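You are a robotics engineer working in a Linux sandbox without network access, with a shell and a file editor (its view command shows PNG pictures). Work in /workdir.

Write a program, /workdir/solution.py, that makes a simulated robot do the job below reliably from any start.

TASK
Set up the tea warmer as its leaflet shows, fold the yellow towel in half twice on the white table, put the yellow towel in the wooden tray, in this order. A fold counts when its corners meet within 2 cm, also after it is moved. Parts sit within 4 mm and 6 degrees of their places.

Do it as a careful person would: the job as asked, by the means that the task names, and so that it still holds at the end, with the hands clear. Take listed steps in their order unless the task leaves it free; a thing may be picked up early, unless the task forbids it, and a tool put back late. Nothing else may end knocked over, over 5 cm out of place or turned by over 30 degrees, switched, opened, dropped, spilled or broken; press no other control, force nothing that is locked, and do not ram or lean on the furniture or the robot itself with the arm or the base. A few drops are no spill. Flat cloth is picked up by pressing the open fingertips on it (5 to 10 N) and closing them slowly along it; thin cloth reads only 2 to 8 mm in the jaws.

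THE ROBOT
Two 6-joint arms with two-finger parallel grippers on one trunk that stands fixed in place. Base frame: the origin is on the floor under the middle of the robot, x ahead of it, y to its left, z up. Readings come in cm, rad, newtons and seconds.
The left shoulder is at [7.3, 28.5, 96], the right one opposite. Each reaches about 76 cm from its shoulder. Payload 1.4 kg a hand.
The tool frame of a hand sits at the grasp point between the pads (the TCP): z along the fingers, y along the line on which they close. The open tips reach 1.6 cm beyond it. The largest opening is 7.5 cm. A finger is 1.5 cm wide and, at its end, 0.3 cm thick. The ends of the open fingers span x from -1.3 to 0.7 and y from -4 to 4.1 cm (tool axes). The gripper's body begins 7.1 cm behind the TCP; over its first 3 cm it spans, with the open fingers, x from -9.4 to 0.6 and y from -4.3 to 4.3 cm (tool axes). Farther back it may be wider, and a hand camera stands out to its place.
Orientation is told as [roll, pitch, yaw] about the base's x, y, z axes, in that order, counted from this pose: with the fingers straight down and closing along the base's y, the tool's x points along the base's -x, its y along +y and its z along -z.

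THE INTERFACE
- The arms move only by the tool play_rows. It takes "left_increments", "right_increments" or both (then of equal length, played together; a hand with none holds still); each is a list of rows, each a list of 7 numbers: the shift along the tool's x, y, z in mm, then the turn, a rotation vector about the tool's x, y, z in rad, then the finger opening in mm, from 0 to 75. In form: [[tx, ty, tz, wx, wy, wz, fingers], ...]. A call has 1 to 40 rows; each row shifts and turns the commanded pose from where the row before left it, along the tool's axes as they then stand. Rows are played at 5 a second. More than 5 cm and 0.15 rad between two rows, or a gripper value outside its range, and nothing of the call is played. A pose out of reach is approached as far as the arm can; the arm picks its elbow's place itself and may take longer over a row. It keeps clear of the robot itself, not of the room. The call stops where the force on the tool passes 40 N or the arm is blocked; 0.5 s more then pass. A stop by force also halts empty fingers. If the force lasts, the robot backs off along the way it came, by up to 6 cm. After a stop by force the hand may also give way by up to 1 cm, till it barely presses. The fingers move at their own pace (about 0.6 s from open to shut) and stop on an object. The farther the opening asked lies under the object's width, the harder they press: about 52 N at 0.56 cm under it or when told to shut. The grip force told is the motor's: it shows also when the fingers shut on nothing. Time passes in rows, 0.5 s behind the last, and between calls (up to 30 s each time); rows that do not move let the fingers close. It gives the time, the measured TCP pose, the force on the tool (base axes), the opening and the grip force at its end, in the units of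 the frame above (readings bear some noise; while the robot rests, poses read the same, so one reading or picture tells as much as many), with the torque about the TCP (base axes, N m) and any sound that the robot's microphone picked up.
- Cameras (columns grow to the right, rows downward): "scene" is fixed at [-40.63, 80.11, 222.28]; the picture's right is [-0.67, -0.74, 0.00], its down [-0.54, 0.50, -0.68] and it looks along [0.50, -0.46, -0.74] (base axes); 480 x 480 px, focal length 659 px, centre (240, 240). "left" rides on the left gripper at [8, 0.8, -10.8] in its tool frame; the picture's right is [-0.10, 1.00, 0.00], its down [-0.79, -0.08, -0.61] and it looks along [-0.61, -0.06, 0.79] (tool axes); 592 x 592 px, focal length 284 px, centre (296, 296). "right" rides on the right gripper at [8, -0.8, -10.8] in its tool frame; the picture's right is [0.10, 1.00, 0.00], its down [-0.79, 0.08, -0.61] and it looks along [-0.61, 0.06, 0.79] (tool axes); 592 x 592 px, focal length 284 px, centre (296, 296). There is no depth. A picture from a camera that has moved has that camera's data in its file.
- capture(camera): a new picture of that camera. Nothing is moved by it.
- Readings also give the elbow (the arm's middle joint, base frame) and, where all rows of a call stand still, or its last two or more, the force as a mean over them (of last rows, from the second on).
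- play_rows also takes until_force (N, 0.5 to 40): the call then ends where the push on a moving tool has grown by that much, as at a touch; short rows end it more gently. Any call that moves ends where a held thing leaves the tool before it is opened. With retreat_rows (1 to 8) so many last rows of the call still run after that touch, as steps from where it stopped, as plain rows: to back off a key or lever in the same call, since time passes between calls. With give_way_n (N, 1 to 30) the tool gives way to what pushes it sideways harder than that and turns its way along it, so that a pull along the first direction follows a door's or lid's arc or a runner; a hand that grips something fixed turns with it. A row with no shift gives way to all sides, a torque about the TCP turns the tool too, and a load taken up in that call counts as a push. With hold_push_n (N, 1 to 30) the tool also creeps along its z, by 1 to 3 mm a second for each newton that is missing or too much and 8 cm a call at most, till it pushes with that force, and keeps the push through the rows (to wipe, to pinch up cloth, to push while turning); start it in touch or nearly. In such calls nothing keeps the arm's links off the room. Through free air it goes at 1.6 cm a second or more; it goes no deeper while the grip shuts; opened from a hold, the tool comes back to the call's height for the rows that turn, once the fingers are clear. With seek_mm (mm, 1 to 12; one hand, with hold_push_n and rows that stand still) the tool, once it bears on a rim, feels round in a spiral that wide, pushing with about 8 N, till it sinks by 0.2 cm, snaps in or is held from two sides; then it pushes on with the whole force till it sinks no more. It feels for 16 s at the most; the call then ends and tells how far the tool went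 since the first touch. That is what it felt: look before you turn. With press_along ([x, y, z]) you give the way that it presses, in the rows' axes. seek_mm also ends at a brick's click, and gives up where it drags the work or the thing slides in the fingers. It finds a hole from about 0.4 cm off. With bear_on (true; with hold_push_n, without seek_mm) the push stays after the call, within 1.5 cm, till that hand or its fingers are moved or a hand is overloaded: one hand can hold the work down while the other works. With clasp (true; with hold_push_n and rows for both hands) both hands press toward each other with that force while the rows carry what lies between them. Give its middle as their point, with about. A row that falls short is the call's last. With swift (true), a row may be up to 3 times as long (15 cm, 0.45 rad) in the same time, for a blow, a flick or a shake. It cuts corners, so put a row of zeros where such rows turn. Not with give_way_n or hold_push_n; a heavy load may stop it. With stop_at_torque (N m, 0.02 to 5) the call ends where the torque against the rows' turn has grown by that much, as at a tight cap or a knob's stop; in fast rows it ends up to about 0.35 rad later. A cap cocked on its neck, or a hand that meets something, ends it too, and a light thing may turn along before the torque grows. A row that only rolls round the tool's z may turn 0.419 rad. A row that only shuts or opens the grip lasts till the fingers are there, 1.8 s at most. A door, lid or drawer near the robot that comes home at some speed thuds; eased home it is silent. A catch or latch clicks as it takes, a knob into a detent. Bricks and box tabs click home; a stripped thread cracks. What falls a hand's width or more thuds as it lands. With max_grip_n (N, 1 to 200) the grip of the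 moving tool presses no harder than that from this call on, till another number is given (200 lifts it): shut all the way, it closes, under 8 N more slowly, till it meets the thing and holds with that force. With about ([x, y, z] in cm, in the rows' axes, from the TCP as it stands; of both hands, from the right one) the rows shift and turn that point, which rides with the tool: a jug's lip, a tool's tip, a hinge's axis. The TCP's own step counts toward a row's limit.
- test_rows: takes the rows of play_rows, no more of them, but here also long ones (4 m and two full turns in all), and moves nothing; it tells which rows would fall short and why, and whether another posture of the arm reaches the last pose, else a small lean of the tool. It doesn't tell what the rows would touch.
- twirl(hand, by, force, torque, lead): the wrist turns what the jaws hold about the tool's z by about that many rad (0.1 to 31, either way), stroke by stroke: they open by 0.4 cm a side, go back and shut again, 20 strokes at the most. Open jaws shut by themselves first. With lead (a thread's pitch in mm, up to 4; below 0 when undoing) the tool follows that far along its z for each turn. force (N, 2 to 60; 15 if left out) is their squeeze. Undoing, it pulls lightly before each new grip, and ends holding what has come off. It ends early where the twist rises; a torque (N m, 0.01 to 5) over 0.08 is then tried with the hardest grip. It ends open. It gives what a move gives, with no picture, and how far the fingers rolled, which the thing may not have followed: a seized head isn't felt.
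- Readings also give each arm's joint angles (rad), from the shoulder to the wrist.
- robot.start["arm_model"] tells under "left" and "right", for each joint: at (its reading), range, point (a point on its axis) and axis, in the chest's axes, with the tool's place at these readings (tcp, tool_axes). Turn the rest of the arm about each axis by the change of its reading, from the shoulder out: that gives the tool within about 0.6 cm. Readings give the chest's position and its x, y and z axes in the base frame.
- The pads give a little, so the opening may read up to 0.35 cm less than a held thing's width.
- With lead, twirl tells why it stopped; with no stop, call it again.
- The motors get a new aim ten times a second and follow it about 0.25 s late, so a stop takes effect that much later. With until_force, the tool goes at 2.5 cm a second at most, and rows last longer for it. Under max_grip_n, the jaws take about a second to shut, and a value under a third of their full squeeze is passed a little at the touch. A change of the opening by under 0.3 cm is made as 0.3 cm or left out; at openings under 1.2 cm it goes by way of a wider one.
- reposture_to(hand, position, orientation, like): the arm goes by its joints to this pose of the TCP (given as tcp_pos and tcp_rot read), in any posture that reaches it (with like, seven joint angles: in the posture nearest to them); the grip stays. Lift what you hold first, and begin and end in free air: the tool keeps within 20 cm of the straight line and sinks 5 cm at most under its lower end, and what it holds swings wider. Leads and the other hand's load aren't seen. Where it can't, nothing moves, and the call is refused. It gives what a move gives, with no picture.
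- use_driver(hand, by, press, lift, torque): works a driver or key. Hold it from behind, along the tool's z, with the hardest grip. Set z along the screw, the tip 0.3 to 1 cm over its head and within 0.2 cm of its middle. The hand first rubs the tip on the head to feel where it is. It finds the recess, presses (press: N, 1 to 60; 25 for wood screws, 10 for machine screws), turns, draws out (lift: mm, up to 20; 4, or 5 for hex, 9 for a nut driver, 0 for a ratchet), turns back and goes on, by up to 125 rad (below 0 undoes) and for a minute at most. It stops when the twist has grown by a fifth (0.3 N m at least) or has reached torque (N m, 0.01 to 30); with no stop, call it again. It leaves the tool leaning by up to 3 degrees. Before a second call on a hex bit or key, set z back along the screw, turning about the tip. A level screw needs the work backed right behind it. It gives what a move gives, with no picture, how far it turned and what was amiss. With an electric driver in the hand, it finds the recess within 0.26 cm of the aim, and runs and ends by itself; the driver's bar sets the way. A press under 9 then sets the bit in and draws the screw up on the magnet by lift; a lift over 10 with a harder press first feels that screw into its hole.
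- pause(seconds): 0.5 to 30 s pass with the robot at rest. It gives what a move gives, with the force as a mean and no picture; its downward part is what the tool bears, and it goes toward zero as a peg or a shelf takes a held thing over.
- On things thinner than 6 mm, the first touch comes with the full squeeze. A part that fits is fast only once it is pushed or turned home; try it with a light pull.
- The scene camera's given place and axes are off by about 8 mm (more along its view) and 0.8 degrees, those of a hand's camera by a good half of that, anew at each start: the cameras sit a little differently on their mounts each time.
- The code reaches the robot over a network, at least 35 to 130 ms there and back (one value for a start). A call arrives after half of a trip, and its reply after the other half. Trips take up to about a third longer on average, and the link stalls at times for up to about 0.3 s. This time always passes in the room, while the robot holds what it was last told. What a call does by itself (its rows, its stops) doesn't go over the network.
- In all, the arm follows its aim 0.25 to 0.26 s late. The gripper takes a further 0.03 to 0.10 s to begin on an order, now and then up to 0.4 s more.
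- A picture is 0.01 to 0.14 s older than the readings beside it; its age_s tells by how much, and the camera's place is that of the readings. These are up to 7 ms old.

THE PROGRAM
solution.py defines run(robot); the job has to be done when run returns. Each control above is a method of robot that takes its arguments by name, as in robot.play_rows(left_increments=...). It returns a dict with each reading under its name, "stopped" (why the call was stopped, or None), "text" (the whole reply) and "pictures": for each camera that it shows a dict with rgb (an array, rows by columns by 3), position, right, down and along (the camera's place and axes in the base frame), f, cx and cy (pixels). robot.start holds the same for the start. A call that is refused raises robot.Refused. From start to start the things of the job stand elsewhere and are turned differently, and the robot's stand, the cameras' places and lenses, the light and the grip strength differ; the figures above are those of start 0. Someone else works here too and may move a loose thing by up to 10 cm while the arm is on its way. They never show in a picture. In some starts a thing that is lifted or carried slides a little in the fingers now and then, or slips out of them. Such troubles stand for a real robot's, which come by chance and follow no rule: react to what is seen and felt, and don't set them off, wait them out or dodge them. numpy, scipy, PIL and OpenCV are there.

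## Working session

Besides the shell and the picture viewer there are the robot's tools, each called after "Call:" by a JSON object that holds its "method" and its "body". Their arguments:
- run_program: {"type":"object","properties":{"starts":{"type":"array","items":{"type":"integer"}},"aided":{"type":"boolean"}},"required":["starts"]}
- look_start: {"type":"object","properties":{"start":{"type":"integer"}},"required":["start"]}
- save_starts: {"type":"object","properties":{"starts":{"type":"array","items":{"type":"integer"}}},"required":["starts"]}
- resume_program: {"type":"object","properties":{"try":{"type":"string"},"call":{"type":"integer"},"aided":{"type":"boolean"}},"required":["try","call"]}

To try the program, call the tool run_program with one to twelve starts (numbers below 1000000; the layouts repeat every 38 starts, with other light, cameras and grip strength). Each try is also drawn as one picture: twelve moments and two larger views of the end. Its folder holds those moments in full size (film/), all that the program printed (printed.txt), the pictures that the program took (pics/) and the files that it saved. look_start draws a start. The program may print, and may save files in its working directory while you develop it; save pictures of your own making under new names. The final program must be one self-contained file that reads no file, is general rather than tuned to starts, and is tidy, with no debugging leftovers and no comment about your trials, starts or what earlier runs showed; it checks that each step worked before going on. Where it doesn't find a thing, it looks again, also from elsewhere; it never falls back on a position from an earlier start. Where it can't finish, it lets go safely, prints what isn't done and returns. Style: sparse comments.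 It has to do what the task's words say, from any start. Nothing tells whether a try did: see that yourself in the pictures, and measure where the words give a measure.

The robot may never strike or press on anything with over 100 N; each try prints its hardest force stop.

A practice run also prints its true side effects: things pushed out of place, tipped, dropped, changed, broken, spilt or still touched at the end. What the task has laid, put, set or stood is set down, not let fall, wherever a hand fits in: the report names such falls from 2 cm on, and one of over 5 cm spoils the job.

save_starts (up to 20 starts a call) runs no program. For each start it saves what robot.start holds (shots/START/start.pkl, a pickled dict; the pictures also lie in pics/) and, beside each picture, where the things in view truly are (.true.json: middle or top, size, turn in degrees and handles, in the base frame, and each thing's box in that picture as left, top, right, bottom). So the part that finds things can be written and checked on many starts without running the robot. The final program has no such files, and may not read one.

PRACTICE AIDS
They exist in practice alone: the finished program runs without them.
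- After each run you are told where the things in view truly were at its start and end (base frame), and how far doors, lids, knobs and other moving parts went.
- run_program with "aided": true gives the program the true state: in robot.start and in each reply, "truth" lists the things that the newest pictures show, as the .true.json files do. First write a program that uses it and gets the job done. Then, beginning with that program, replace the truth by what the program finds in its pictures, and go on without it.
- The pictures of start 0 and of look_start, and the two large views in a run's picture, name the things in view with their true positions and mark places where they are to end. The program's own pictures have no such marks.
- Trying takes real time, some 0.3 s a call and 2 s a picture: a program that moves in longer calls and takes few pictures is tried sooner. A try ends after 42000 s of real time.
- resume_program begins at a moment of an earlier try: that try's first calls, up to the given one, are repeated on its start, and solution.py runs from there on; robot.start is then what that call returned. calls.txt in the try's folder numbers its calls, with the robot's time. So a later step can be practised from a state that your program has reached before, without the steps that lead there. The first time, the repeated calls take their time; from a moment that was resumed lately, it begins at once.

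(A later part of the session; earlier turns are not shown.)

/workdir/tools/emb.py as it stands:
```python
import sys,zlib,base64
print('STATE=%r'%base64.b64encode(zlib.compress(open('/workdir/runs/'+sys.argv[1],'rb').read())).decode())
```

View /workdir/view/m.png

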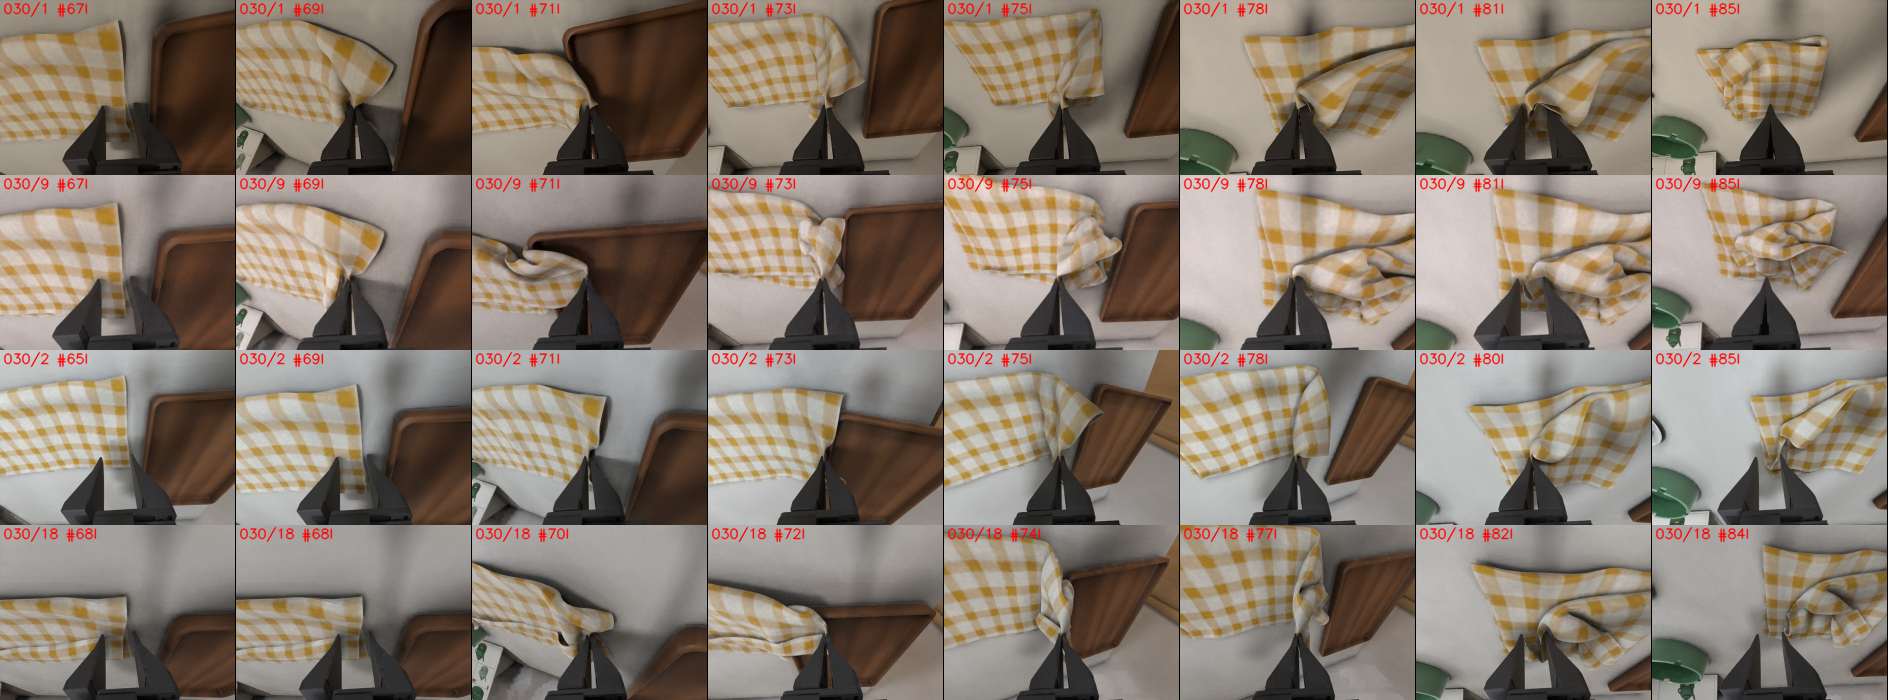

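```bash
cd /workdir && ls . src dev tools && wc -l src/*.py && cat src/g_towel.py
```

```text
.:
__pycache__
dev
pics
runs
shots
solution.py
src
start0
tools
view

dev:
a1.pkl
a1.py
a2.pkl
a2.py
a3.pkl
a3.py
a4.py
acc.pkl
b1.py
b2.py
c1.py
c2.py
f1.py
f2.py
fit0.py
g1.py
g2.py
g3.py
g_towel_027.txt
lab.py
lib0.py
nom.pkl
rec.py
starts.txt
t1.py
t2.py
t3.py
t4.py
x1.py
x10.py
x11.py
x2.py
x3.py
x4.py
x5.py
x6.py
x7.py
x8.py
x9.py
x_simple.py

src:
a_core.py
b_shapes.py
c_vision.py
d_motion.py
e_tea.py
f_cloth.py
g_towel.py

tools:
build.sh
common.py
dv.py
ed.py
emb.py
mont.py
pm.py
rb.sh
recs.py
sum.sh
tc.py
  228 src/a_core.py
  180 src/b_shapes.py
  409 src/c_vision.py
  142 src/d_motion.py
  318 src/e_tea.py
   72 src/f_cloth.py
  205 src/g_towel.py
 1554 total


# ---------------------------------------------------------------- the towel

TOWEL_SEARCH_POSES = [(42, 28, 101, 0, 20), (44, 16, 98, -25, 25), (38, 2, 98, -30, 15), (38, 34, 96, 25, 15),
                      (48, 40, 98, 10, 30), (30, 20, 100, 0, 0)]
# The fingers' opening, how far inside the edge the inner one presses, how much higher it stands than the outer one,
# how far the hand rolls while they shut, the least width of a good hold, and how far ahead the edge lands when let go.
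Pinch = namedtuple('Pinch', 'opening inset step roll width flap')
ONE_LAYER = Pinch(3.6, 2.9, 0.13, 0, 0.1, 5.5)
TWO_LAYERS = Pinch(3.8, 3.1, 0.3, 17, 0.1, 3.8)
FOUR_LAYERS = Pinch(5.2, 4.5, 0.65, 10, 0.2, 3.0)
PRESS = 7
SINK, HELD = 0.0, False


def tip_pose(tip, *angles):
    return aim(tip - aim(0, *angles)[:3, :3] @ FINGERTIP, *angles)


def tip_of(arm):
    return apply(arm.pose, FINGERTIP)


def on_table(p, height=0.0):
    return np.r_[p[:2], TABLE + height]


def bearing_of(v):
    return np.degrees(np.arctan2(v[1], v[0]))


def arc(start, end, shares, landing):
    """Fingertip places on the way over a fold. The cloth hangs from them, so they rise and sink as they advance."""
    length = norm(end - start)
    return [on_table(start + (end - start) * s, min(length * s, 0.4 * length, 0.9 * length * (1 - s)) + landing) for s in shares]


class Towel:
    def __init__(self, worker):
        self.worker, self.world, self.tray = worker, worker.world, worker.things['tray']
        self.left, self.right = worker.arms
        self.corners = None

    # -- seeing

    def see(self, arm, height=0.15):
        view = self.worker.look(arm)
        if arm is self.left and (self.tray.pose is None or self.tray in view.lost and view.sizes[self.tray] > 60):
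            self.world.find(view, arm, self.tray, (25, 0), (78, 68))
        hiding = [thing for thing in self.world.known() if thing.colour != 'white']
        plan = Plan(view, self.world.rendering(view, arm, hiding)[1] == 0, TABLE + height)
        debug_plan(self, plan)
        return plan

    def find(self):
        arm, largest_area = self.left, 0
        for distance, yaw in ((42, -45), (34, -20)):
            self.worker.travel(arm, self.worker.viewpoint(arm, self.worker.things['warmer'].pose[:3, 3] + 7 * UP, distance, yaw))
            self.worker.look(arm)
        for count, (x, y, z, yaw, lean) in enumerate(TOWEL_SEARCH_POSES):
            if count >= 4 and self.tray.pose is not None and self.corners is not None:
                return
            self.worker.travel(arm, aim((x, y, z), yaw, lean))
            plan = self.see(arm)
            arm.opening = 0.0
            if plan.cloth.sum() > max(largest_area, 3000):
                self.corners, largest_area = plan.box(), plan.cloth.sum()
        if self.tray.pose is None or self.corners is None:
            raise Failed('cannot find the ' + ('tray' if self.tray.pose is None else 'towel'))

    def survey(self, height=0.15):
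        """Measures the towel's outline from above."""
        arm = self.left
        arm.opening = 0.0
        for yaw in (0, -20, 20, 0):
            self.worker.travel(arm, self.worker.overview(arm, np.insert(self.corners, 2, TABLE, axis=1), yaw))
            plan = self.see(arm, height)
            if plan.cloth.sum() < 3000:
                self.find()
                continue
            self.corners = plan.box()
            corners = [plan.corner(self.corners, i) for i in range(4)]
            if all(corner is not None for corner in corners):
                self.corners = np.array(corners)
                debug_corners(self, 'survey')
                return plan
        raise Failed('cannot see the whole towel')

    # -- handling

    def hand(self, arm, tips, yaw, lean):
        return arm.within_reach([tip_pose(tip, yaw, lean) for tip in tips], FINGERTIP)

    def close_on(self, arm, at, outward, pinch):
        """Presses the open fingertips on the edge and shuts them. The inner one pins the cloth, and the hand rolls
        about it so that the outer one stays on the table."""
        worker = self.worker
        worker.move(arm, raised(at, 2.2), 2.5)
        worker.settle(arm, raised(at, 1.0), 0.15, 0.4, 3)
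        press = dict(hold_push_n=PRESS, press_along=(-arm.pose[2, :3]).tolist())
        worker.jaws(arm, *[pinch.opening] * 7, **press)
        touch = tip_of(arm); r = np.degrees(arm.pose[2, 1])
        debug_picture(self, arm)
        inward, axis = np.array([0, -np.sign(arm.pose[:2, 1] @ outward) / 2, 0]), np.cross(UP, np.r_[outward, 0])
        pinned = arm.pose @ pose(FINGERTIP + inward * pinch.opening)
        shares = np.linspace(0, 1, int(3 * pinch.opening) + 1)[1:]
        openings = pinch.opening * (1 - shares)
        poses = [nudged(pinned, np.r_[UP * -SINK * s, axis * np.radians(pinch.roll) * s ** 1.5]) @ pose(-FINGERTIP - inward * w)
                 for s, w in zip(shares, openings)]
        rows = rows_between(arm.pose, poses, openings, [1] * len(poses))
        arm.opening = 0.0
        if worker.play({arm: [[0] * 6 + [10 * pinch.opening]] * 3 * HELD + rows + [[0] * 7] * 2}, max_grip_n=200, **(press if HELD else {})):
            worker.jaws(arm, 0, 0, 0)
        log('RESULT pinch', arm.side, self.worker.robot.n, 'roll', round(r, 1), round(np.degrees(arm.pose[2, 1]), 1), 'touch', (touch - apply(at, FINGERTIP)).round(1), 'moved', (tip_of(arm) - touch).round(1), 'width', arm.width)
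        debug_picture(self, arm)
        return arm.width > pinch.width

    def pinch(self, arm, edge, outward, pinch, yaw, lean, side=None, inset=0.0):
        """Takes hold of an edge near the given place, or that far from the corner to one side.

        The cloth only rises if both fingertips bear. After a miss it has moved with the lower one."""
        slope = 1.0 - np.degrees(pinch.step / pinch.opening)
        for attempt in range(4):
            arm.opening = pinch.opening
            self.worker.travel(arm, self.hand(arm, [on_table(edge - outward * 2, 6)], yaw, lean)[0])
            plan = self.see(arm, 0.15 + pinch.step / 2)
            if side is not None:
                edge = edge + side * ((plan.edge(edge + side * inset - outward * 3, side) or 0))
            beyond = plan.edge(edge, outward)
            log('   edge', edge, beyond)
            if beyond is None:
                return None
            edge = edge + outward * beyond
            slope += (-1.5 if beyond > 0.7 else 0.9) * (attempt > 0)
            roll = slope * np.sign(aim(0, yaw)[:2, 1] @ outward)
            at = tip_pose(on_table(edge - outward * (pinch.inset - pinch.opening / 2), pinch.step / 2), yaw, lean, roll)
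            if self.close_on(arm, at, outward, pinch):
                return edge
            self.worker.jaws(arm, pinch.opening / 2, pinch.opening)
            self.worker.lift(arm, 2.5)
        return None

    def let_go(self, arms, forward, sweep=2.5, opening=2.0):
        """Opens the fingers and brushes the pinched edge forward as they leave."""
        for arm in arms:
            arm.opening = opening
        self.worker.play({arm: [[0] * 6 + [10 * opening * s] for s in (0.4, 0.7, 1, 1)] for arm in arms})
        for arm in arms:
            debug_picture(self, arm)
        steps = np.c_[np.outer((sweep - 1, sweep, sweep), forward), (0.2, 1.2, 5.0)]
        self.worker.follow({arm: arm.within_reach([shifted(arm.pose, step) for step in steps], FINGERTIP) for arm in arms}, 1.0)

    def first_fold(self):
        """Both hands lift the near edge, which draws the towel back from the teapot, and lay it on the far edge."""
        worker, C, pinch = self.worker, self.corners, ONE_LAYER
        forward = unit(C[2] + C[3] - C[0] - C[1])
        arms, near, far = worker.arms, {self.left: 0, self.right: 1}, {self.left: 3, self.right: 2}
        sides = {arm: forward[::-1] * [-1, 1] * arm.sign for arm in arms}
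        yaws = {arm: bearing_of(forward) - 90 * arm.sign for arm in arms}
        aside = sides[self.left] * -0.8
        pull = forward * norm(C[3] - C[0]) / 2 - aside
        inset, turns = 2.5, {}
        for arm in arms:
            if self.pinch(arm, C[near[arm]] - sides[arm] * inset, -forward, pinch, yaws[arm], 0, sides[arm], inset) is None:
                raise Failed('cannot pinch the towel')
        debug_corners(self, 'pinched')
        starts = {arm: tip_of(arm)[:2] for arm in arms}

        def go(tips, speed=1.5):
            if worker.follow({arm: self.hand(arm, tips(arm), yaws[arm], 0) for arm in arms}, speed):
                raise Failed('the hands are held up')
            log('   widths', self.left.width, self.right.width)

        def end(arm):
            return C[far[arm]] - sides[arm] * inset - forward * (pinch.flap - 1.5 * (arm is self.right))

        def look():
            for arm in arms:
                seen = self.see(arm).corner(C, far[arm], 6.0)
                log('   far corner', C[far[arm]], seen)
                C[far[arm]] = C[far[arm]] if seen is None else seen
            debug_corners(self, 'mid')

        go(lambda arm: [on_table(starts[arm] + aside - forward * d, h) for d, h in ((0, 2), (4, 7), (6, 13), (6, 17), (5, 13), (2, 11))])
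        C -= pull
        look()
        for arm in arms:
            for turns[arm] in range(0, 46, 5):
                tips = [on_table(end(arm) + forward * d, h) for d, h in ((-4, 5), (0, 1), (2.5, 1), (2.5, 6))]
                if self.world.clearance(self.hand(arm, tips, yaws[arm] + arm.sign * turns[arm], 0), 2.0).min() > 1.0:
                    break
        log('RESULT plan', list(turns.values()))
        yaws = {arm: yaws[arm] + arm.sign * turns[arm] for arm in arms}
        go(lambda arm: [on_table(end(arm) - forward * d, h) for d, h in ((6.5, 7), (3.5, 4))])
        look()
        go(lambda arm: [on_table(end(arm), 1.0)], 0.7)
        log('RESULT landed', *[(tip_of(arm) - on_table(end(arm))).round(1) for arm in arms])
        for arm in arms:
            debug_picture(self, arm)
        self.let_go(arms, forward)
        for arm in arms:
            debug_picture(self, arm)
        C[:2] = (C[:2] + C[:1:-1]) / 2
        worker.park(self.right)
```

```bash
cd /workdir && cat dev/x11.py && cat dev/lab.py && cat tools/build.sh tools/rb.sh
```

```text
def fold2(t, hold=7.4, h=9, tilt=0, tilt0=0, pull=None, sink=0, held=False, pinch=TWO_LAYERS, land=1.0, sweep=4, opening=3, lean=5, lead=0, who='left', end='left', dyaw=0):
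    w, C = t.worker, t.corners; arm = getattr(w, who)
    a, b, c, d = (3, 0, 2, 1) if end == 'left' else (2, 1, 3, 0)
    start, goal = C[a] + unit(C[b] - C[a]) * hold, C[c] + unit(C[d] - C[c]) * hold
    forward = unit(goal - start); yaw = wrap(bearing_of(forward) + 90, 180) + dyaw
    global SINK, HELD; SINK, HELD = sink, held; options = []
    for p in np.arange(0, 17, 2.):
        for l in range(0, 31, 5):
            path = [tip_pose(on_table(goal - forward * (p + k), z), yaw, l) for k, z in ((pinch.flap + 5, 6), (pinch.flap, 1), (0, 2), (0, 6))]
            trouble = (arm.room(path) < 0.04).sum() + (w.world.clearance(path, 3.0) < 1.2).sum()
            options.append((20 * trouble + p / 2 + abs(l - 5) / 2.5, p, l))
    _, pull, lean = min(options); log('RESULT plan2', np.round(min(options), 1))
    if t.pinch(arm, start, -forward, pinch, yaw, lean) is None: raise Failed('pinch')
    result(t, 'pinched'); SINK, HELD = 0, False
    start = tip_of(arm)[:2]; axis = np.cross(UP, np.r_[forward, 0])
    def hand(p, z, tilt, lead=0):
        T = tip_pose(on_table(p, z), yaw + lead, lean) @ pose(FINGERTIP)
        return nudged(T, np.r_[0, 0, 0, axis * np.radians(tilt)]) @ pose(-FINGERTIP)
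    def go(path, speed=1.5):
        w.follow({arm: arm.within_reach([hand(*p) for p in path], FINGERTIP)}, speed); debug_picture(t, arm)
    go([(start, 2, -10), (start - forward * min(pull, 2), 5, 0), (start - forward * pull, 5, 0)]); result(t, 'lifted')
    start = start - forward * pull; C -= forward * pull
    go([(start + forward * 3, (h + 4.5) / 2, tilt0 / 2, lead), (start + forward * 10, h, tilt0, lead)])
    go([(start + forward * 17, h, tilt0, lead / 2)])
    plan = t.see(arm, 0.4)
    for i in (c, d):
        seen = plan.corner(C, i, 6.0); log('   far corner', C[i], seen)
        C[i] = C[i] if seen is None else seen
    debug_corners(t, 'mid2')
    goal = C[c] + unit(C[d] - C[c]) * hold - forward * pinch.flap
    go([(goal - forward * 5, min(h, 6), tilt), (goal, land, tilt)], 1.0)
    w.move(arm, arm.within_reach([hand(goal, land, tilt)], FINGERTIP)[0], 0.5)
    log('RESULT landed', (tip_of(arm) - on_table(goal)).round(1), arm.width, 'tilt', np.degrees(np.arcsin(-arm.pose[:2, 2] @ forward)).round())
    t.let_go([arm], forward, sweep, opening); debug_picture(t, arm)
    C[[a, b]] = (C[[a, b]] + C[[c, d]]) / 2

def press(t, force=10):
    w, C, arm = t.worker, t.corners, t.left
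    p = C[2] + unit(C[1] - C[2]) * 1.2 + unit(C[3] - C[2]) * 1.6; arm.opening = 1.0
    at = t.hand(arm, [on_table(p, 0.8)], 0, 5)[0]
    w.travel(arm, raised(at, 4)); w.move(arm, raised(at, 1.0), 1.0)
    w.jaws(arm, *[1.0] * 12, hold_push_n=force, press_along=(-arm.pose[2, :3]).tolist()); debug_picture(t, arm)
    result(t, 'pressing'); w.lift(arm, 4); debug_picture(t, arm); result(t, 'pressed')
def to_tray(t, pinch=FOUR_LAYERS, h=5):
    w, C, arm = t.worker, t.corners, t.left
    out = unit(C[0] + C[3] - C[1] - C[2]); yaw = bearing_of(out) - 90
    if t.pinch(arm, (C[0] + C[3]) / 2, out, pinch, yaw, 5) is None: raise Failed('pinch')
    result(t, 'held')
    start = tip_of(arm)[:2]; length = (start - (C[1] + C[2]) / 2) @ out
    T = t.tray.pose; tyaw = wrap(yaw_of(T), 180); way = heading(tyaw + 90)[:2]; along = heading(tyaw)[:2]
    end = T[:2, 3] + way * (length - 9.9 + 2.5) - along * 2
    log('RESULT tray', start.round(1), end.round(1), round(length, 1))
    w.follow({arm: t.hand(arm, [on_table(start + out, 2), on_table(start + out * 4, h), on_table(end - way * 14, h), on_table(end - way * 2, h)], tyaw, 5)}, 1.5)
    t.see(arm, .8); result(t, 'over')
    w.follow({arm: t.hand(arm, [on_table(end, 3), on_table(end + way * .3, 1.7)], tyaw, 5)}, 0.7)
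    debug_picture(t, arm); t.let_go([arm], way, 1.5, 3); debug_picture(t, arm)
    t.corners = C + end - start
VAR = {1: dict(sink=.25), 9: dict(held=True), 2: dict(sink=.25, tilt0=20), 18: dict(held=True, tilt0=20)}
def run(robot):
    robot = Rec(robot)
    try:
        if 'STATE' in globals():
            w = load_state(robot, STATE); pretend(w); t = Towel(w); t.corners = w.corners; v = V
        else:
            w = quick_start(robot); t = Towel(w); t.find(); t.survey(); w.corners = t.corners; save_state(w)
            t.first_fold(); t.survey(.4); result(t, 'fold1'); w.corners = t.corners; save_state(w, 'state1.pkl'); v = VAR.get(which(robot), {})
        log('RESULT variant', v)
        fold2(t, **v); result(t, 'fold2'); t.survey(.8); w.corners = t.corners; save_state(w, 'state2.pkl')
        to_tray(t); w.travel(t.left, w.overview(t.left, np.insert(t.corners, 2, TABLE, axis=1))); t.see(t.left, 1.2); result(t, 'end')
    except Exception:
        log(traceback.format_exc()); print(traceback.format_exc()[-100:])
STARTS={0: [20.0, -52.1, 98.9, 27.4, -0.1, 96.8], 1: [30.7, -24.6, 103.2, 27.0, 4.5, 100.8], 2: [22.2, -50.5, 96.8, 26.5, 6.3, 96.8], 3: [29.6, -15.5, 99.3, 30.4, 13.8, 101.1], 4: [34.8, -18.7, 96.8, 30.6, 13.2, 96.8], 5: [21.8, -50.9, 96.7, 27.1, 3.4, 96.8], 6: [32.2, -36.0, 96.8, 27.1, -0.9, 96.8], 7: [20.0, -52.4, 96.8, 27.3, 1.1, 96.8], 8: [31.8, -30.9, 96.8, 26.8, 5.2, 96.8], 9: [31.4, -30.0, 96.8, 27.1, 3.3, 96.8], 10: [18.1, -53.7, 102.2, 27.3, 0.8, 96.9], 11: [24.9, -47.7, 96.7, 31.4, 11.3, 96.8], 12: [32.5, -28.5, 99.1, 27.3, 2.0, 96.9], 13: [24.2, -48.4, 96.7, 30.9, 12.2, 96.8], 14: [18.8, -53.0, 96.8, 27.3, 0.9, 96.8], 15: [23.8, -49.2, 96.6, 31.4, 11.3, 96.8], 16: [18.2, -53.0, 96.8, 27.2, 2.6, 96.8], 17: [31.0, -24.4, 101.9, 27.0, 4.1, 96.8], 18: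 [18.8, -52.8, 96.7, 27.4, 1.2, 96.8], 19: [31.9, -28.8, 96.8, 27.2, 2.3, 96.8], 20: [31.2, -24.1, 96.8, 26.7, 5.0, 96.7], 21: [31.6, -39.7, 96.8, 26.9, -4.2, 96.8], 22: [33.1, -21.7, 96.8, 26.6, 5.9, 96.8], 23: [17.1, -53.5, 96.8, 27.2, -1.3, 96.9], 24: [33.7, -28.6, 96.8, 26.8, 5.2, 96.9], 25: [32.8, -21.9, 99.7, 26.5, 6.3, 100.6], 26: [18.6, -52.8, 96.8, 27.2, 2.5, 96.9], 27: [24.4, -48.7, 96.7, 31.6, 11.2, 96.8], 28: [30.5, -25.0, 102.6, 26.7, 5.9, 100.8], 29: [32.5, -30.9, 96.8, 27.3, 1.9, 99.1], 30: [30.8, -24.7, 96.8, 27.2, 2.8, 96.8], 31: [31.1, -24.2, 96.8, 32.1, 8.9, 96.8], 32: [34.5, -31.0, 96.8, 27.0, 4.5, 96.8], 33: [23.4, -49.0, 96.8, 31.9, 9.7, 96.8], 34: [26.0, -46.8, 101.0, 30.6, 13.7, 99.5], 35: [21.2, -51.0, 96.8, 27.2, 1.9, 96.9], 36: [31.9, -23.2, 103.0, 27.0, 4.2, 96.8], 37: [30.3, -25.2, 102.1, 26.6, 6.5, 96.8]}
def which(robot):
    p = np.r_[robot.start['right_tcp_pos'], robot.start['left_tcp_pos']]
    return min(STARTS, key=lambda s: norm(p - STARTS[s]))
def debug_picture(t, arm): t.worker.robot.capture(camera=arm.side)
def debug_plan(t, p):
    im = np.clip(p.image * 200, 0, 255).astype(np.uint8) * p.seen[..., None]
    im[p.cloth & ~morph(p.cloth, cv2.MORPH_ERODE, .15)] = (255, 0, 0)
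    cv2.imwrite(f'plan_{t.worker.robot.n:03d}.jpg', im[::-1, ::-1, ::-1])
def truth_of(t):
    r = t.worker.robot; T = r.truth['yellow towel']; return np.array(T['own_corners']), T
def debug_corners(t, tag):
    C, T = truth_of(t); log('TOWEL', tag, 'mine', t.corners.ravel().round(1), 'true', C.ravel().round(1), 'top', T['top_z'], 'open', T.get('lies_open'))
def result(t, tag):
    C, T = truth_of(t); d = lambda a, b: (C[a] - C[b]).round(1)
    log('RESULT', tag, '#', t.worker.robot.n, '0-3', d(0, 3), '1-2', d(1, 2), *(('0-1', d(0, 1), '3-2', d(3, 2), 'max', norm(C[:, None] - C, axis=2).max().round(1)) if tag != 'fold1' else ()), 'top', T['top_z'], 'open', T.get('lies_open'))
def quick_start(robot):
    """Calibrates the right arm on the loose parts and pretends that the stack stands."""
    w = Worker(robot); w.picture(w.left); w.park(w.left); tea = TeaWarmer(w)
    for x, y, z, yaw, lean in SEARCH_POSES[:3] + [(42, -14, 98, 25, 20), (34, -8, 96, -15, 5)]:
        w.travel(w.right, aim((x, y, z), yaw, lean)); tea.look()
    w.park(w.right); pretend(w); return w
def pretend(w):
    real = w.world.clearance; th = w.things
    def clearance(*a, **k):
        keep = th['teapot'].pose, th['lid'].pose; c = th['warmer'].pose[:3, 3]
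        th['teapot'].pose, th['lid'].pose = upright(c + 5.38 * UP, -135), pose(c + 13.6 * UP)
        r = real(*a, **k); th['teapot'].pose, th['lid'].pose = keep; return r
    w.world.clearance = clearance
#!/bin/sh
cd /workdir; x=$1; shift; cat src/*.py dev/rec.py dev/lab.py dev/$x.py > solution.py; for l in "$@"; do echo "$l" >> solution.py; done; python -m pyflakes solution.py 2>/dev/null; python -m py_compile solution.py
#!/bin/sh
# rb.sh xN run/state.pkl [lines]
cd /workdir; x=$1; st=$2; shift; shift; tools/build.sh $x "$@"; python tools/emb.py $st >> solution.py
```

```bash
cd /workdir && cat src/a_core.py src/d_motion.py
```

```text
"""Sets up the tea warmer, folds the towel twice and lays it in the tray. Lengths are in cm."""
from collections import namedtuple
from itertools import product

import cv2
import numpy as np
from scipy import ndimage
from scipy.interpolate import CubicSpline
from scipy.spatial import ConvexHull, cKDTree
from scipy.spatial.transform import Rotation as Rot

TABLE = 74.0  # the world frame is tied to the table top; the hand cameras find how far off the arms read it
UP = np.array([0.0, 0.0, 1.0])
DOWNWARD = np.diag([-1.0, 1.0, -1.0])
norm = np.linalg.norm


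class Failed(Exception):
    pass


class Slipped(Exception):
    pass


class Moved(Exception):
    pass


# ---------------------------------------------------------------- poses

def pose(p, R=np.eye(3)):
    T = np.eye(4)
    T[:3, :3], T[:3, 3] = R, p
    return T


def turn(v):
    return Rot.from_rotvec(v).as_matrix()


def turn_of(R):
    return Rot.from_matrix(R).as_rotvec()


def apply(T, X):
    return np.asarray(X, float) @ T[:3, :3].T + T[:3, 3]


def inv(T):
    return pose(-T[:3, :3].T @ T[:3, 3], T[:3, :3].T)


def nudged(T, e):
    """T shifted by e[:3] and turned about its own origin by e[3:], in base axes."""
    return pose(T[:3, 3] + e[:3], turn(e[3:]) @ T[:3, :3])


def shifted(T, d):
    return pose(T[:3, 3] + d, T[:3, :3])


def gap(A, B):
    """The nudge that takes A to B."""
    return np.r_[B[:3, 3] - A[:3, 3], turn_of(B[:3, :3] @ A[:3, :3].T)]


def raised(T, dz):
    return shifted(T, UP * dz)


def between(A, B, step=2.5):
    g = gap(A, B)
    n = int(max(norm(g[:3]) / step, norm(g[3:]) / 0.2)) + 1
    return [nudged(A, g * (i + 1) / n) for i in range(n)]


def aim(p, yaw=0.0, lean=0.0, roll=0.0):
    """Tool pose in degrees; lean tips the fingers away from the hand's camera."""
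    return pose(p, Rot.from_euler('xyz', [roll, -lean, yaw], degrees=True).as_matrix() @ DOWNWARD)


def yaw_of(T):
    return np.degrees(np.arctan2(T[1, 0], T[0, 0]))


def hand_yaw(T):
    return np.degrees(np.arctan2(-T[0, 1], T[1, 1]))


def tilt_of(T):
    return np.degrees(np.arccos(min(1.0, T[2, 2])))


def wrap(angle, period=360.0):
    return (angle + period / 2) % period - period / 2


def heading(yaw):
    return np.array([np.cos(np.radians(yaw)), np.sin(np.radians(yaw)), 0.0])


def unit(v):
    return v / np.maximum(norm(v, axis=-1, keepdims=True), 1e-9)


# ---------------------------------------------------------------- arms

class Arm:
    """Kinematics of one arm, and a linear model of how far the tool lies from its reading."""

    MASSES = (1.0, 0.8, 0.4, 0.75)
    # Spread of: tool offset, joint offsets, joint sag per N m, base height, and what is left over at a posture.
    SPREAD = np.r_[[0.25] * 3, np.radians([1.5, 1.5, 3.0]), np.radians([1.0, 1.5, 1.5, 1.5, 1.5, 3.0]),
                   np.radians([0.01, 0.2, 0.3, 0.7, 1.5, 1.5]), 0.7, [0.1] * 3, np.radians([0.3] * 3)]

    def __init__(self, start, side):
        model = start['arm_model'][side]
        self.side = side
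        self.sign = 1.0 if side == 'left' else -1.0
        self.joints = [j for j, (low, high) in enumerate(model['range']) if high > low]
        chest = pose(start['chest position'], np.array(start['chest axes']).T)
        self.at = np.array(model['at'])[self.joints]
        self.low, self.high = np.array(model['range'])[self.joints].T
        self.axes = unit(np.array(model['axis'])[self.joints]) @ chest[:3, :3].T
        self.points = apply(chest, np.array(model['point'])[self.joints])
        self.tool = chest @ pose(model['tcp'], turn(turn_of(np.array(model['tool_axes']).T)))
        self.opening, self.held, self.thing = 7.5, None, None
        self.load, self.load_at = 0.0, np.zeros(3)
        self.errors = np.zeros(len(self.SPREAD))
        self.mount = self.white = None
        self.read(start)

    def read(self, reply):
        side = self.side
        self.q = np.array(reply[side + '_joint angles'])[self.joints]
        self.reading = pose(reply[side + '_tcp_pos'], Rot.from_euler('xyz', reply[side + '_tcp_rot']).as_matrix() @ DOWNWARD)
        self.force = np.array(reply[side + '_force'])
        self.width = reply[side + '_width']
        self.error_terms = self.sensitivity(self.q)

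    @property
    def pose(self):
        return nudged(self.reading, self.error_terms @ self.errors)

    def persistence(self, q):
        """The share of the leftover error at the present posture that also holds at q."""
        return np.exp(-norm(q - self.q) / 0.5 - 0.02)

    def commands(self, poses):
        """The readings at which the tool truly has these poses."""
        postures = self.inverse([nudged(T, -self.error_terms @ self.errors) for T in poses])[0]
        return [nudged(T, -self.sensitivity(q) @ np.r_[self.errors[:-6], self.errors[-6:] * self.persistence(q)])
                for T, q in zip(poses, postures)]

    def room(self, poses):
        return self.inverse([nudged(T, -self.error_terms @ self.errors) for T in poses])[1]

    def body_room(self, poses):
        """How far the camera and the hand's corners stay from the robot's own platform and shoulders."""
        marks = [(8, 0.8 * self.sign, -10.8), (0.6, 5, -8), (0.6, -5, -8)]
        X = abs(np.array([apply(nudged(T, -self.error_terms @ self.errors), marks) for T in poses]))
        platform = norm(np.maximum(X - [14.8, 44, 82.8], 0), axis=2)
        shoulder = norm(X[..., :2] - [6, 30], axis=2) - 4.4
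        return (np.minimum(platform, shoulder) - [4.3, 2.7, 2.7]).min(1)

    def bearing(self, p):
        x, y = p[:2] - self.points[0, :2]
        return np.degrees(np.arctan2(y, x))

    def within_reach(self, poses, pivot=np.zeros(3)):
        """The poses, leant outward or inward as far as the arm needs."""
        poses = list(poses)
        for _ in range(10):
            leans = np.where(self.body_room(poses) < 0.3, -0.06, 0.08 * (self.room(poses) < 0.04))
            if not leans.any():
                break
            axes = [heading(self.bearing(T[:3, 3]) * (lean > 0) - 90) * lean for T, lean in zip(poses, leans)]
            poses = [nudged(T @ pose(pivot), np.r_[0, 0, 0, axis]) @ pose(-pivot) for T, axis in zip(poses, axes)]
        return poses

    def forward(self, q):
        n = len(q)
        R, t = np.tile(np.eye(3), (n, 1, 1)), np.zeros((n, 3))
        axes, points = np.zeros((n, 6, 3)), np.zeros((n, 6, 3))
        for j, (a, p) in enumerate(zip(self.axes, self.points)):
            axes[:, j], points[:, j] = R @ a, R @ p + t
            R = R @ turn(np.outer(q[:, j] - self.at[j], a))
            t = points[:, j] - R @ p
        tcp = R @ self.tool[:3, 3] + t
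        jacobian = np.concatenate([np.cross(axes, tcp[:, None] - points), axes], 2).transpose(0, 2, 1)
        return tcp, R @ self.tool[:3, :3], jacobian, axes, points

    def inverse(self, poses):
        """Joint angles for the poses, and the room (rad) left to the limits; negative when out of reach."""
        T = np.array(poses)
        offset = T[:, :2, 3] - self.points[0, :2]
        q = np.tile([0.0, 0.5, 1.4, 0.9, 1.57, 0.0], (len(T), 1))
        q[:, 0] = np.arctan2(offset[:, 1], offset[:, 0]) * self.axes[0, 2]
        weight = np.repeat([0.1, 1.0], 3)
        for _ in range(22):
            tcp, R, J = self.forward(q)[:3]
            e = np.c_[T[:, :3, 3] - tcp, turn_of(T[:, :3, :3] @ R.transpose(0, 2, 1))] * weight
            J = J * weight[:, None]
            Jt = J.transpose(0, 2, 1)
            step = np.linalg.solve(Jt @ J + 0.003 * np.eye(6), Jt @ e[..., None])[..., 0]
            step /= np.maximum(1.0, abs(step).max(1, keepdims=True) / 0.4)
            q = np.clip(q + step, self.low - [0, 0, -0.1, 0.5, 0, 1.2], self.high + [0, 0, 0, 0.5, 0, 1.2])
        room = np.minimum(q - self.low - [0, 0, 0.2, 0, 0.3, 0], self.high - q - [0, 0, 0, 0, 0.3, 0]).min(1)
        return q, np.where(norm(e, axis=1) < 0.01, room, -1.0)

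    def sensitivity(self, q):
        """Nudge of the true tool pose per unit of each error term."""
        tcp, R, J, axes, points = (v[0] for v in self.forward(q[None]))
        weights = zip(self.MASSES + (self.load,), (*points[2:5], points[5] + 4 * R[:, 2], tcp + R @ self.load_at), (2, 3, 4, 6, 6))
        torque = sum(m * 0.098 * (axes * np.cross(UP, x - points)).sum(1) * (np.arange(6) < k) for m, x, k in weights)
        return np.c_[np.kron(np.eye(2), R), J, J * torque, np.eye(6)[:, 2], np.eye(6)]


def rows_between(start, stops, openings, counts):
    rows = []
    for stop, opening, n in zip(stops, openings, counts):
        R, step = start[:3, :3], gap(start, stop) / n
        for _ in range(n):
            rows.append([*map(float, R.T @ step[:3] * 10), *map(float, R.T @ step[3:]), float(opening * 10)])
            R = turn(step[3:]) @ R
        start = stop
    return rows


# ---------------------------------------------------------------- moving and looking

class Worker:
    def __init__(self, robot):
        self.robot = robot
        self.left, self.right = self.arms = [Arm(robot.start, side) for side in ('left', 'right')]
        self.world = World(self.arms)
        self.things = self.world.things

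    def play(self, rows, **options):
        reply = self.robot.play_rows(**{arm.side + '_increments': r for arm, r in rows.items()}, **options)
        for arm in self.arms:
            before = arm.q
            arm.read(reply)
            if arm in rows:
                self.world.arm_moved(arm, before)
        stopped = reply['stopped'] or ('short' if len(rows) > 1 and 'out of reach' in reply['text'] else None)
        if any(arm.held and (arm.width < 0.7 * arm.held or 'left the tool' in (stopped or '')) for arm in self.arms):
            raise Slipped
        return stopped

    def follow(self, paths, speed=4.0, **options):
        """Moves each arm through its list of poses, all in step. Gives the reason if the move was stopped."""
        paths = {arm: arm.commands(path) for arm, path in paths.items()}
        lengths = [[max(norm(g[:3]) / speed, norm(g[3:]) / min(0.12, 0.05 * speed)) for g in map(gap, [arm.reading] + path, path)]
                   for arm, path in paths.items()]
        counts = np.max(lengths, axis=0).astype(int) + 1
        rows = {arm: rows_between(arm.reading, path, [arm.opening] * len(path), counts) for arm, path in paths.items()}
        for first in range(0, counts.sum(), 40):
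            stopped = self.play({arm: r[first:first + 40] for arm, r in rows.items()}, **options)
            if stopped:
                return stopped
        return None

    def reaches(self, arm, T):
        rows = rows_between(arm.reading, arm.commands([raised(T, 3), raised(T, -0.3)]), [arm.opening] * 2, [1, 1])
        return 'row 2' not in self.robot.test_rows(**{arm.side + '_increments': rows})['text']

    def move(self, arm, T, speed=2.0, **options):
        return self.follow({arm: [T]}, speed, **options)

    def settle(self, arm, T, across=0.15, height=0.15, tries=4):
        """Trims the tool onto T. The last stretch always leads down, so that the joints' friction acts the same way."""
        for _ in range(tries):
            miss = gap(arm.pose, T)
            if norm(miss[:2]) < across and abs(miss[2]) < height and norm(miss[3:]) < 0.015:
                return
            bob = miss[2] > -0.5 and (miss[2] > height or norm(miss[:2]) > 0.25)
            self.follow({arm: [raised(T, 0.9), T] if bob else [T]}, 0.6)

    def lift(self, arm, height, speed=1.5):
        self.move(arm, arm.within_reach([raised(arm.pose, height)])[0], speed)

    def jaws(self, arm, *openings, **options):
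        arm.opening, arm.held, arm.thing = openings[-1], None, None
        return self.play({arm: [[0, 0, 0, 0, 0, 0, float(10 * w)] for w in openings]}, **options)

    def travel(self, arm, T):
        """Goes up, across and down to T, no higher than needed to pass the parts."""
        start, opening, held = arm.pose, max(arm.opening, arm.width), arm.thing
        for height in max(start[2, 3], T[2, 3]) + np.arange(0, 24, 1.5):
            over = [raised(start, height - start[2, 3]), raised(T, height - T[2, 3])]
            across = arm.within_reach(over[:1] + between(*over))
            if self.world.clearance(across, opening, held=held).min() > (2.4 if arm.load else 1.7):
                break
        path = across[:1] * 2 + across[2:-1:2] + across[-1:] * 2 + [T]
        stopped = self.follow({arm: path}, 2.5 if held else 4.9)
        log('   travel', arm.side, T[:3, 3], round(hand_yaw(T)), 'height', round(height, 1), 'miss', gap(arm.pose, T)[:3])
        return stopped

    def picture(self, arm):
        view = View(self.robot.capture(camera=arm.side)['pictures'][arm.side], arm.white)
        arm.white = view.white
        if arm.mount is None:
            mount, quality = camera_mount(view, arm.reading, arm.width)
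            log('   mount', arm.side, mount[:3, 3], quality)
            arm.mount = mount
        view.pose = arm.pose @ arm.mount
        return view

    def look(self, arm, *watched):
        """Fits all known parts in a new picture. Watched parts may have shifted a little."""
        world, view = self.world, self.picture(arm)
        for thing in watched:
            world.loosen(thing, 0.12)
        before = world.snapshot()
        met = world.fit(view, arm, world.known(), rough=True)
        view.edges_before = view.edges
        view.sizes = {thing: len(E) for thing, E in view.edges.items()}
        view.lost = [thing for thing in met if met[thing] < (0.6 if thing in watched else 0.45)]
        if view.lost:
            world.restore(before)
            for thing in sorted(view.lost, key=view.sizes.get, reverse=True):
                if view.sizes[thing] < 20:
                    break
                world.loosen(thing, 0.8)
                share = world.fit(view, arm, world.trusted(view, thing), True).get(thing, 0)
                log('     wide', thing.name, round(met[thing], 2), round(share, 2))
                if share > 0.65:
                    view.lost.remove(thing)
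                    found = thing.pose
                world.restore(before)
                if thing not in view.lost:
                    thing.pose = found
                    world.loosen(thing, 0.8)
                    before = world.snapshot()
            view.lost = [thing for thing in view.lost if met[thing] < 0.45]
            met = world.fit(view, arm, world.trusted(view))
        view.met = met
        debug_look(self, arm, view)
        return view

    def easiest(self, arm, poses, cost):
        cost = np.array(cost) + 1000 * (arm.room(poses) < 0.05) + 500 * (arm.body_room(poses) < 0.8)
        order = np.argsort(cost)[:30]
        cost[order] += 300 * (self.world.clearance([poses[i] for i in order], 7.5) < 1.5)
        return poses[order[cost[order].argmin()]]

    def viewpoint(self, arm, target, distance=24.0, yaw=0.0):
        """A pose from which the hand's camera sees the target clear of the fingers."""
        ahead = apply(arm.mount, distance * unit(np.array([0.0, -0.5, 1.0])))
        choices = [(y, lean) for y in range(-75, 76, 15) for lean in range(-10, 46, 5)]
        poses = [aim(target - aim(0, y, lean)[:3, :3] @ ahead, y, lean) for y, lean in choices]
        return self.easiest(arm, poses, [abs(y - yaw) / 4 + abs(lean - 5) for y, lean in choices])

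    def overview(self, arm, points, yaw=0.0):
        """A pose from which the hand's camera sees all the points clear of the shut fingers, closely and steeply."""
        poses, cost = [], []
        for y, lean, distance, row in product(range(-60, 31, 15), range(0, 41, 10), range(22, 50, 4), (-0.5, -0.4, -0.3)):
            R = aim(0, y, lean)[:3, :3]
            T = pose(points.mean(0) - R @ apply(arm.mount, distance * unit(np.array([0.0, row, 1.0]))), R)
            X = apply(inv(T @ arm.mount), points)
            u, v = X[:, :2].T / X[:, 2]
            if T[2, 3] > TABLE + 8 and abs(u).max() < 0.9 and v.min() > -0.92 and (v - 0.6 * abs(u)).max() < -0.17:
                poses.append(T)
                cost.append(abs(y - yaw) / 4 + abs(lean - 10) / 4 + distance / 2)
        return self.easiest(arm, poses, cost)

    def park(self, arm):
        self.travel(arm, aim((27, arm.sign * 40, 99), 0, 10))
```

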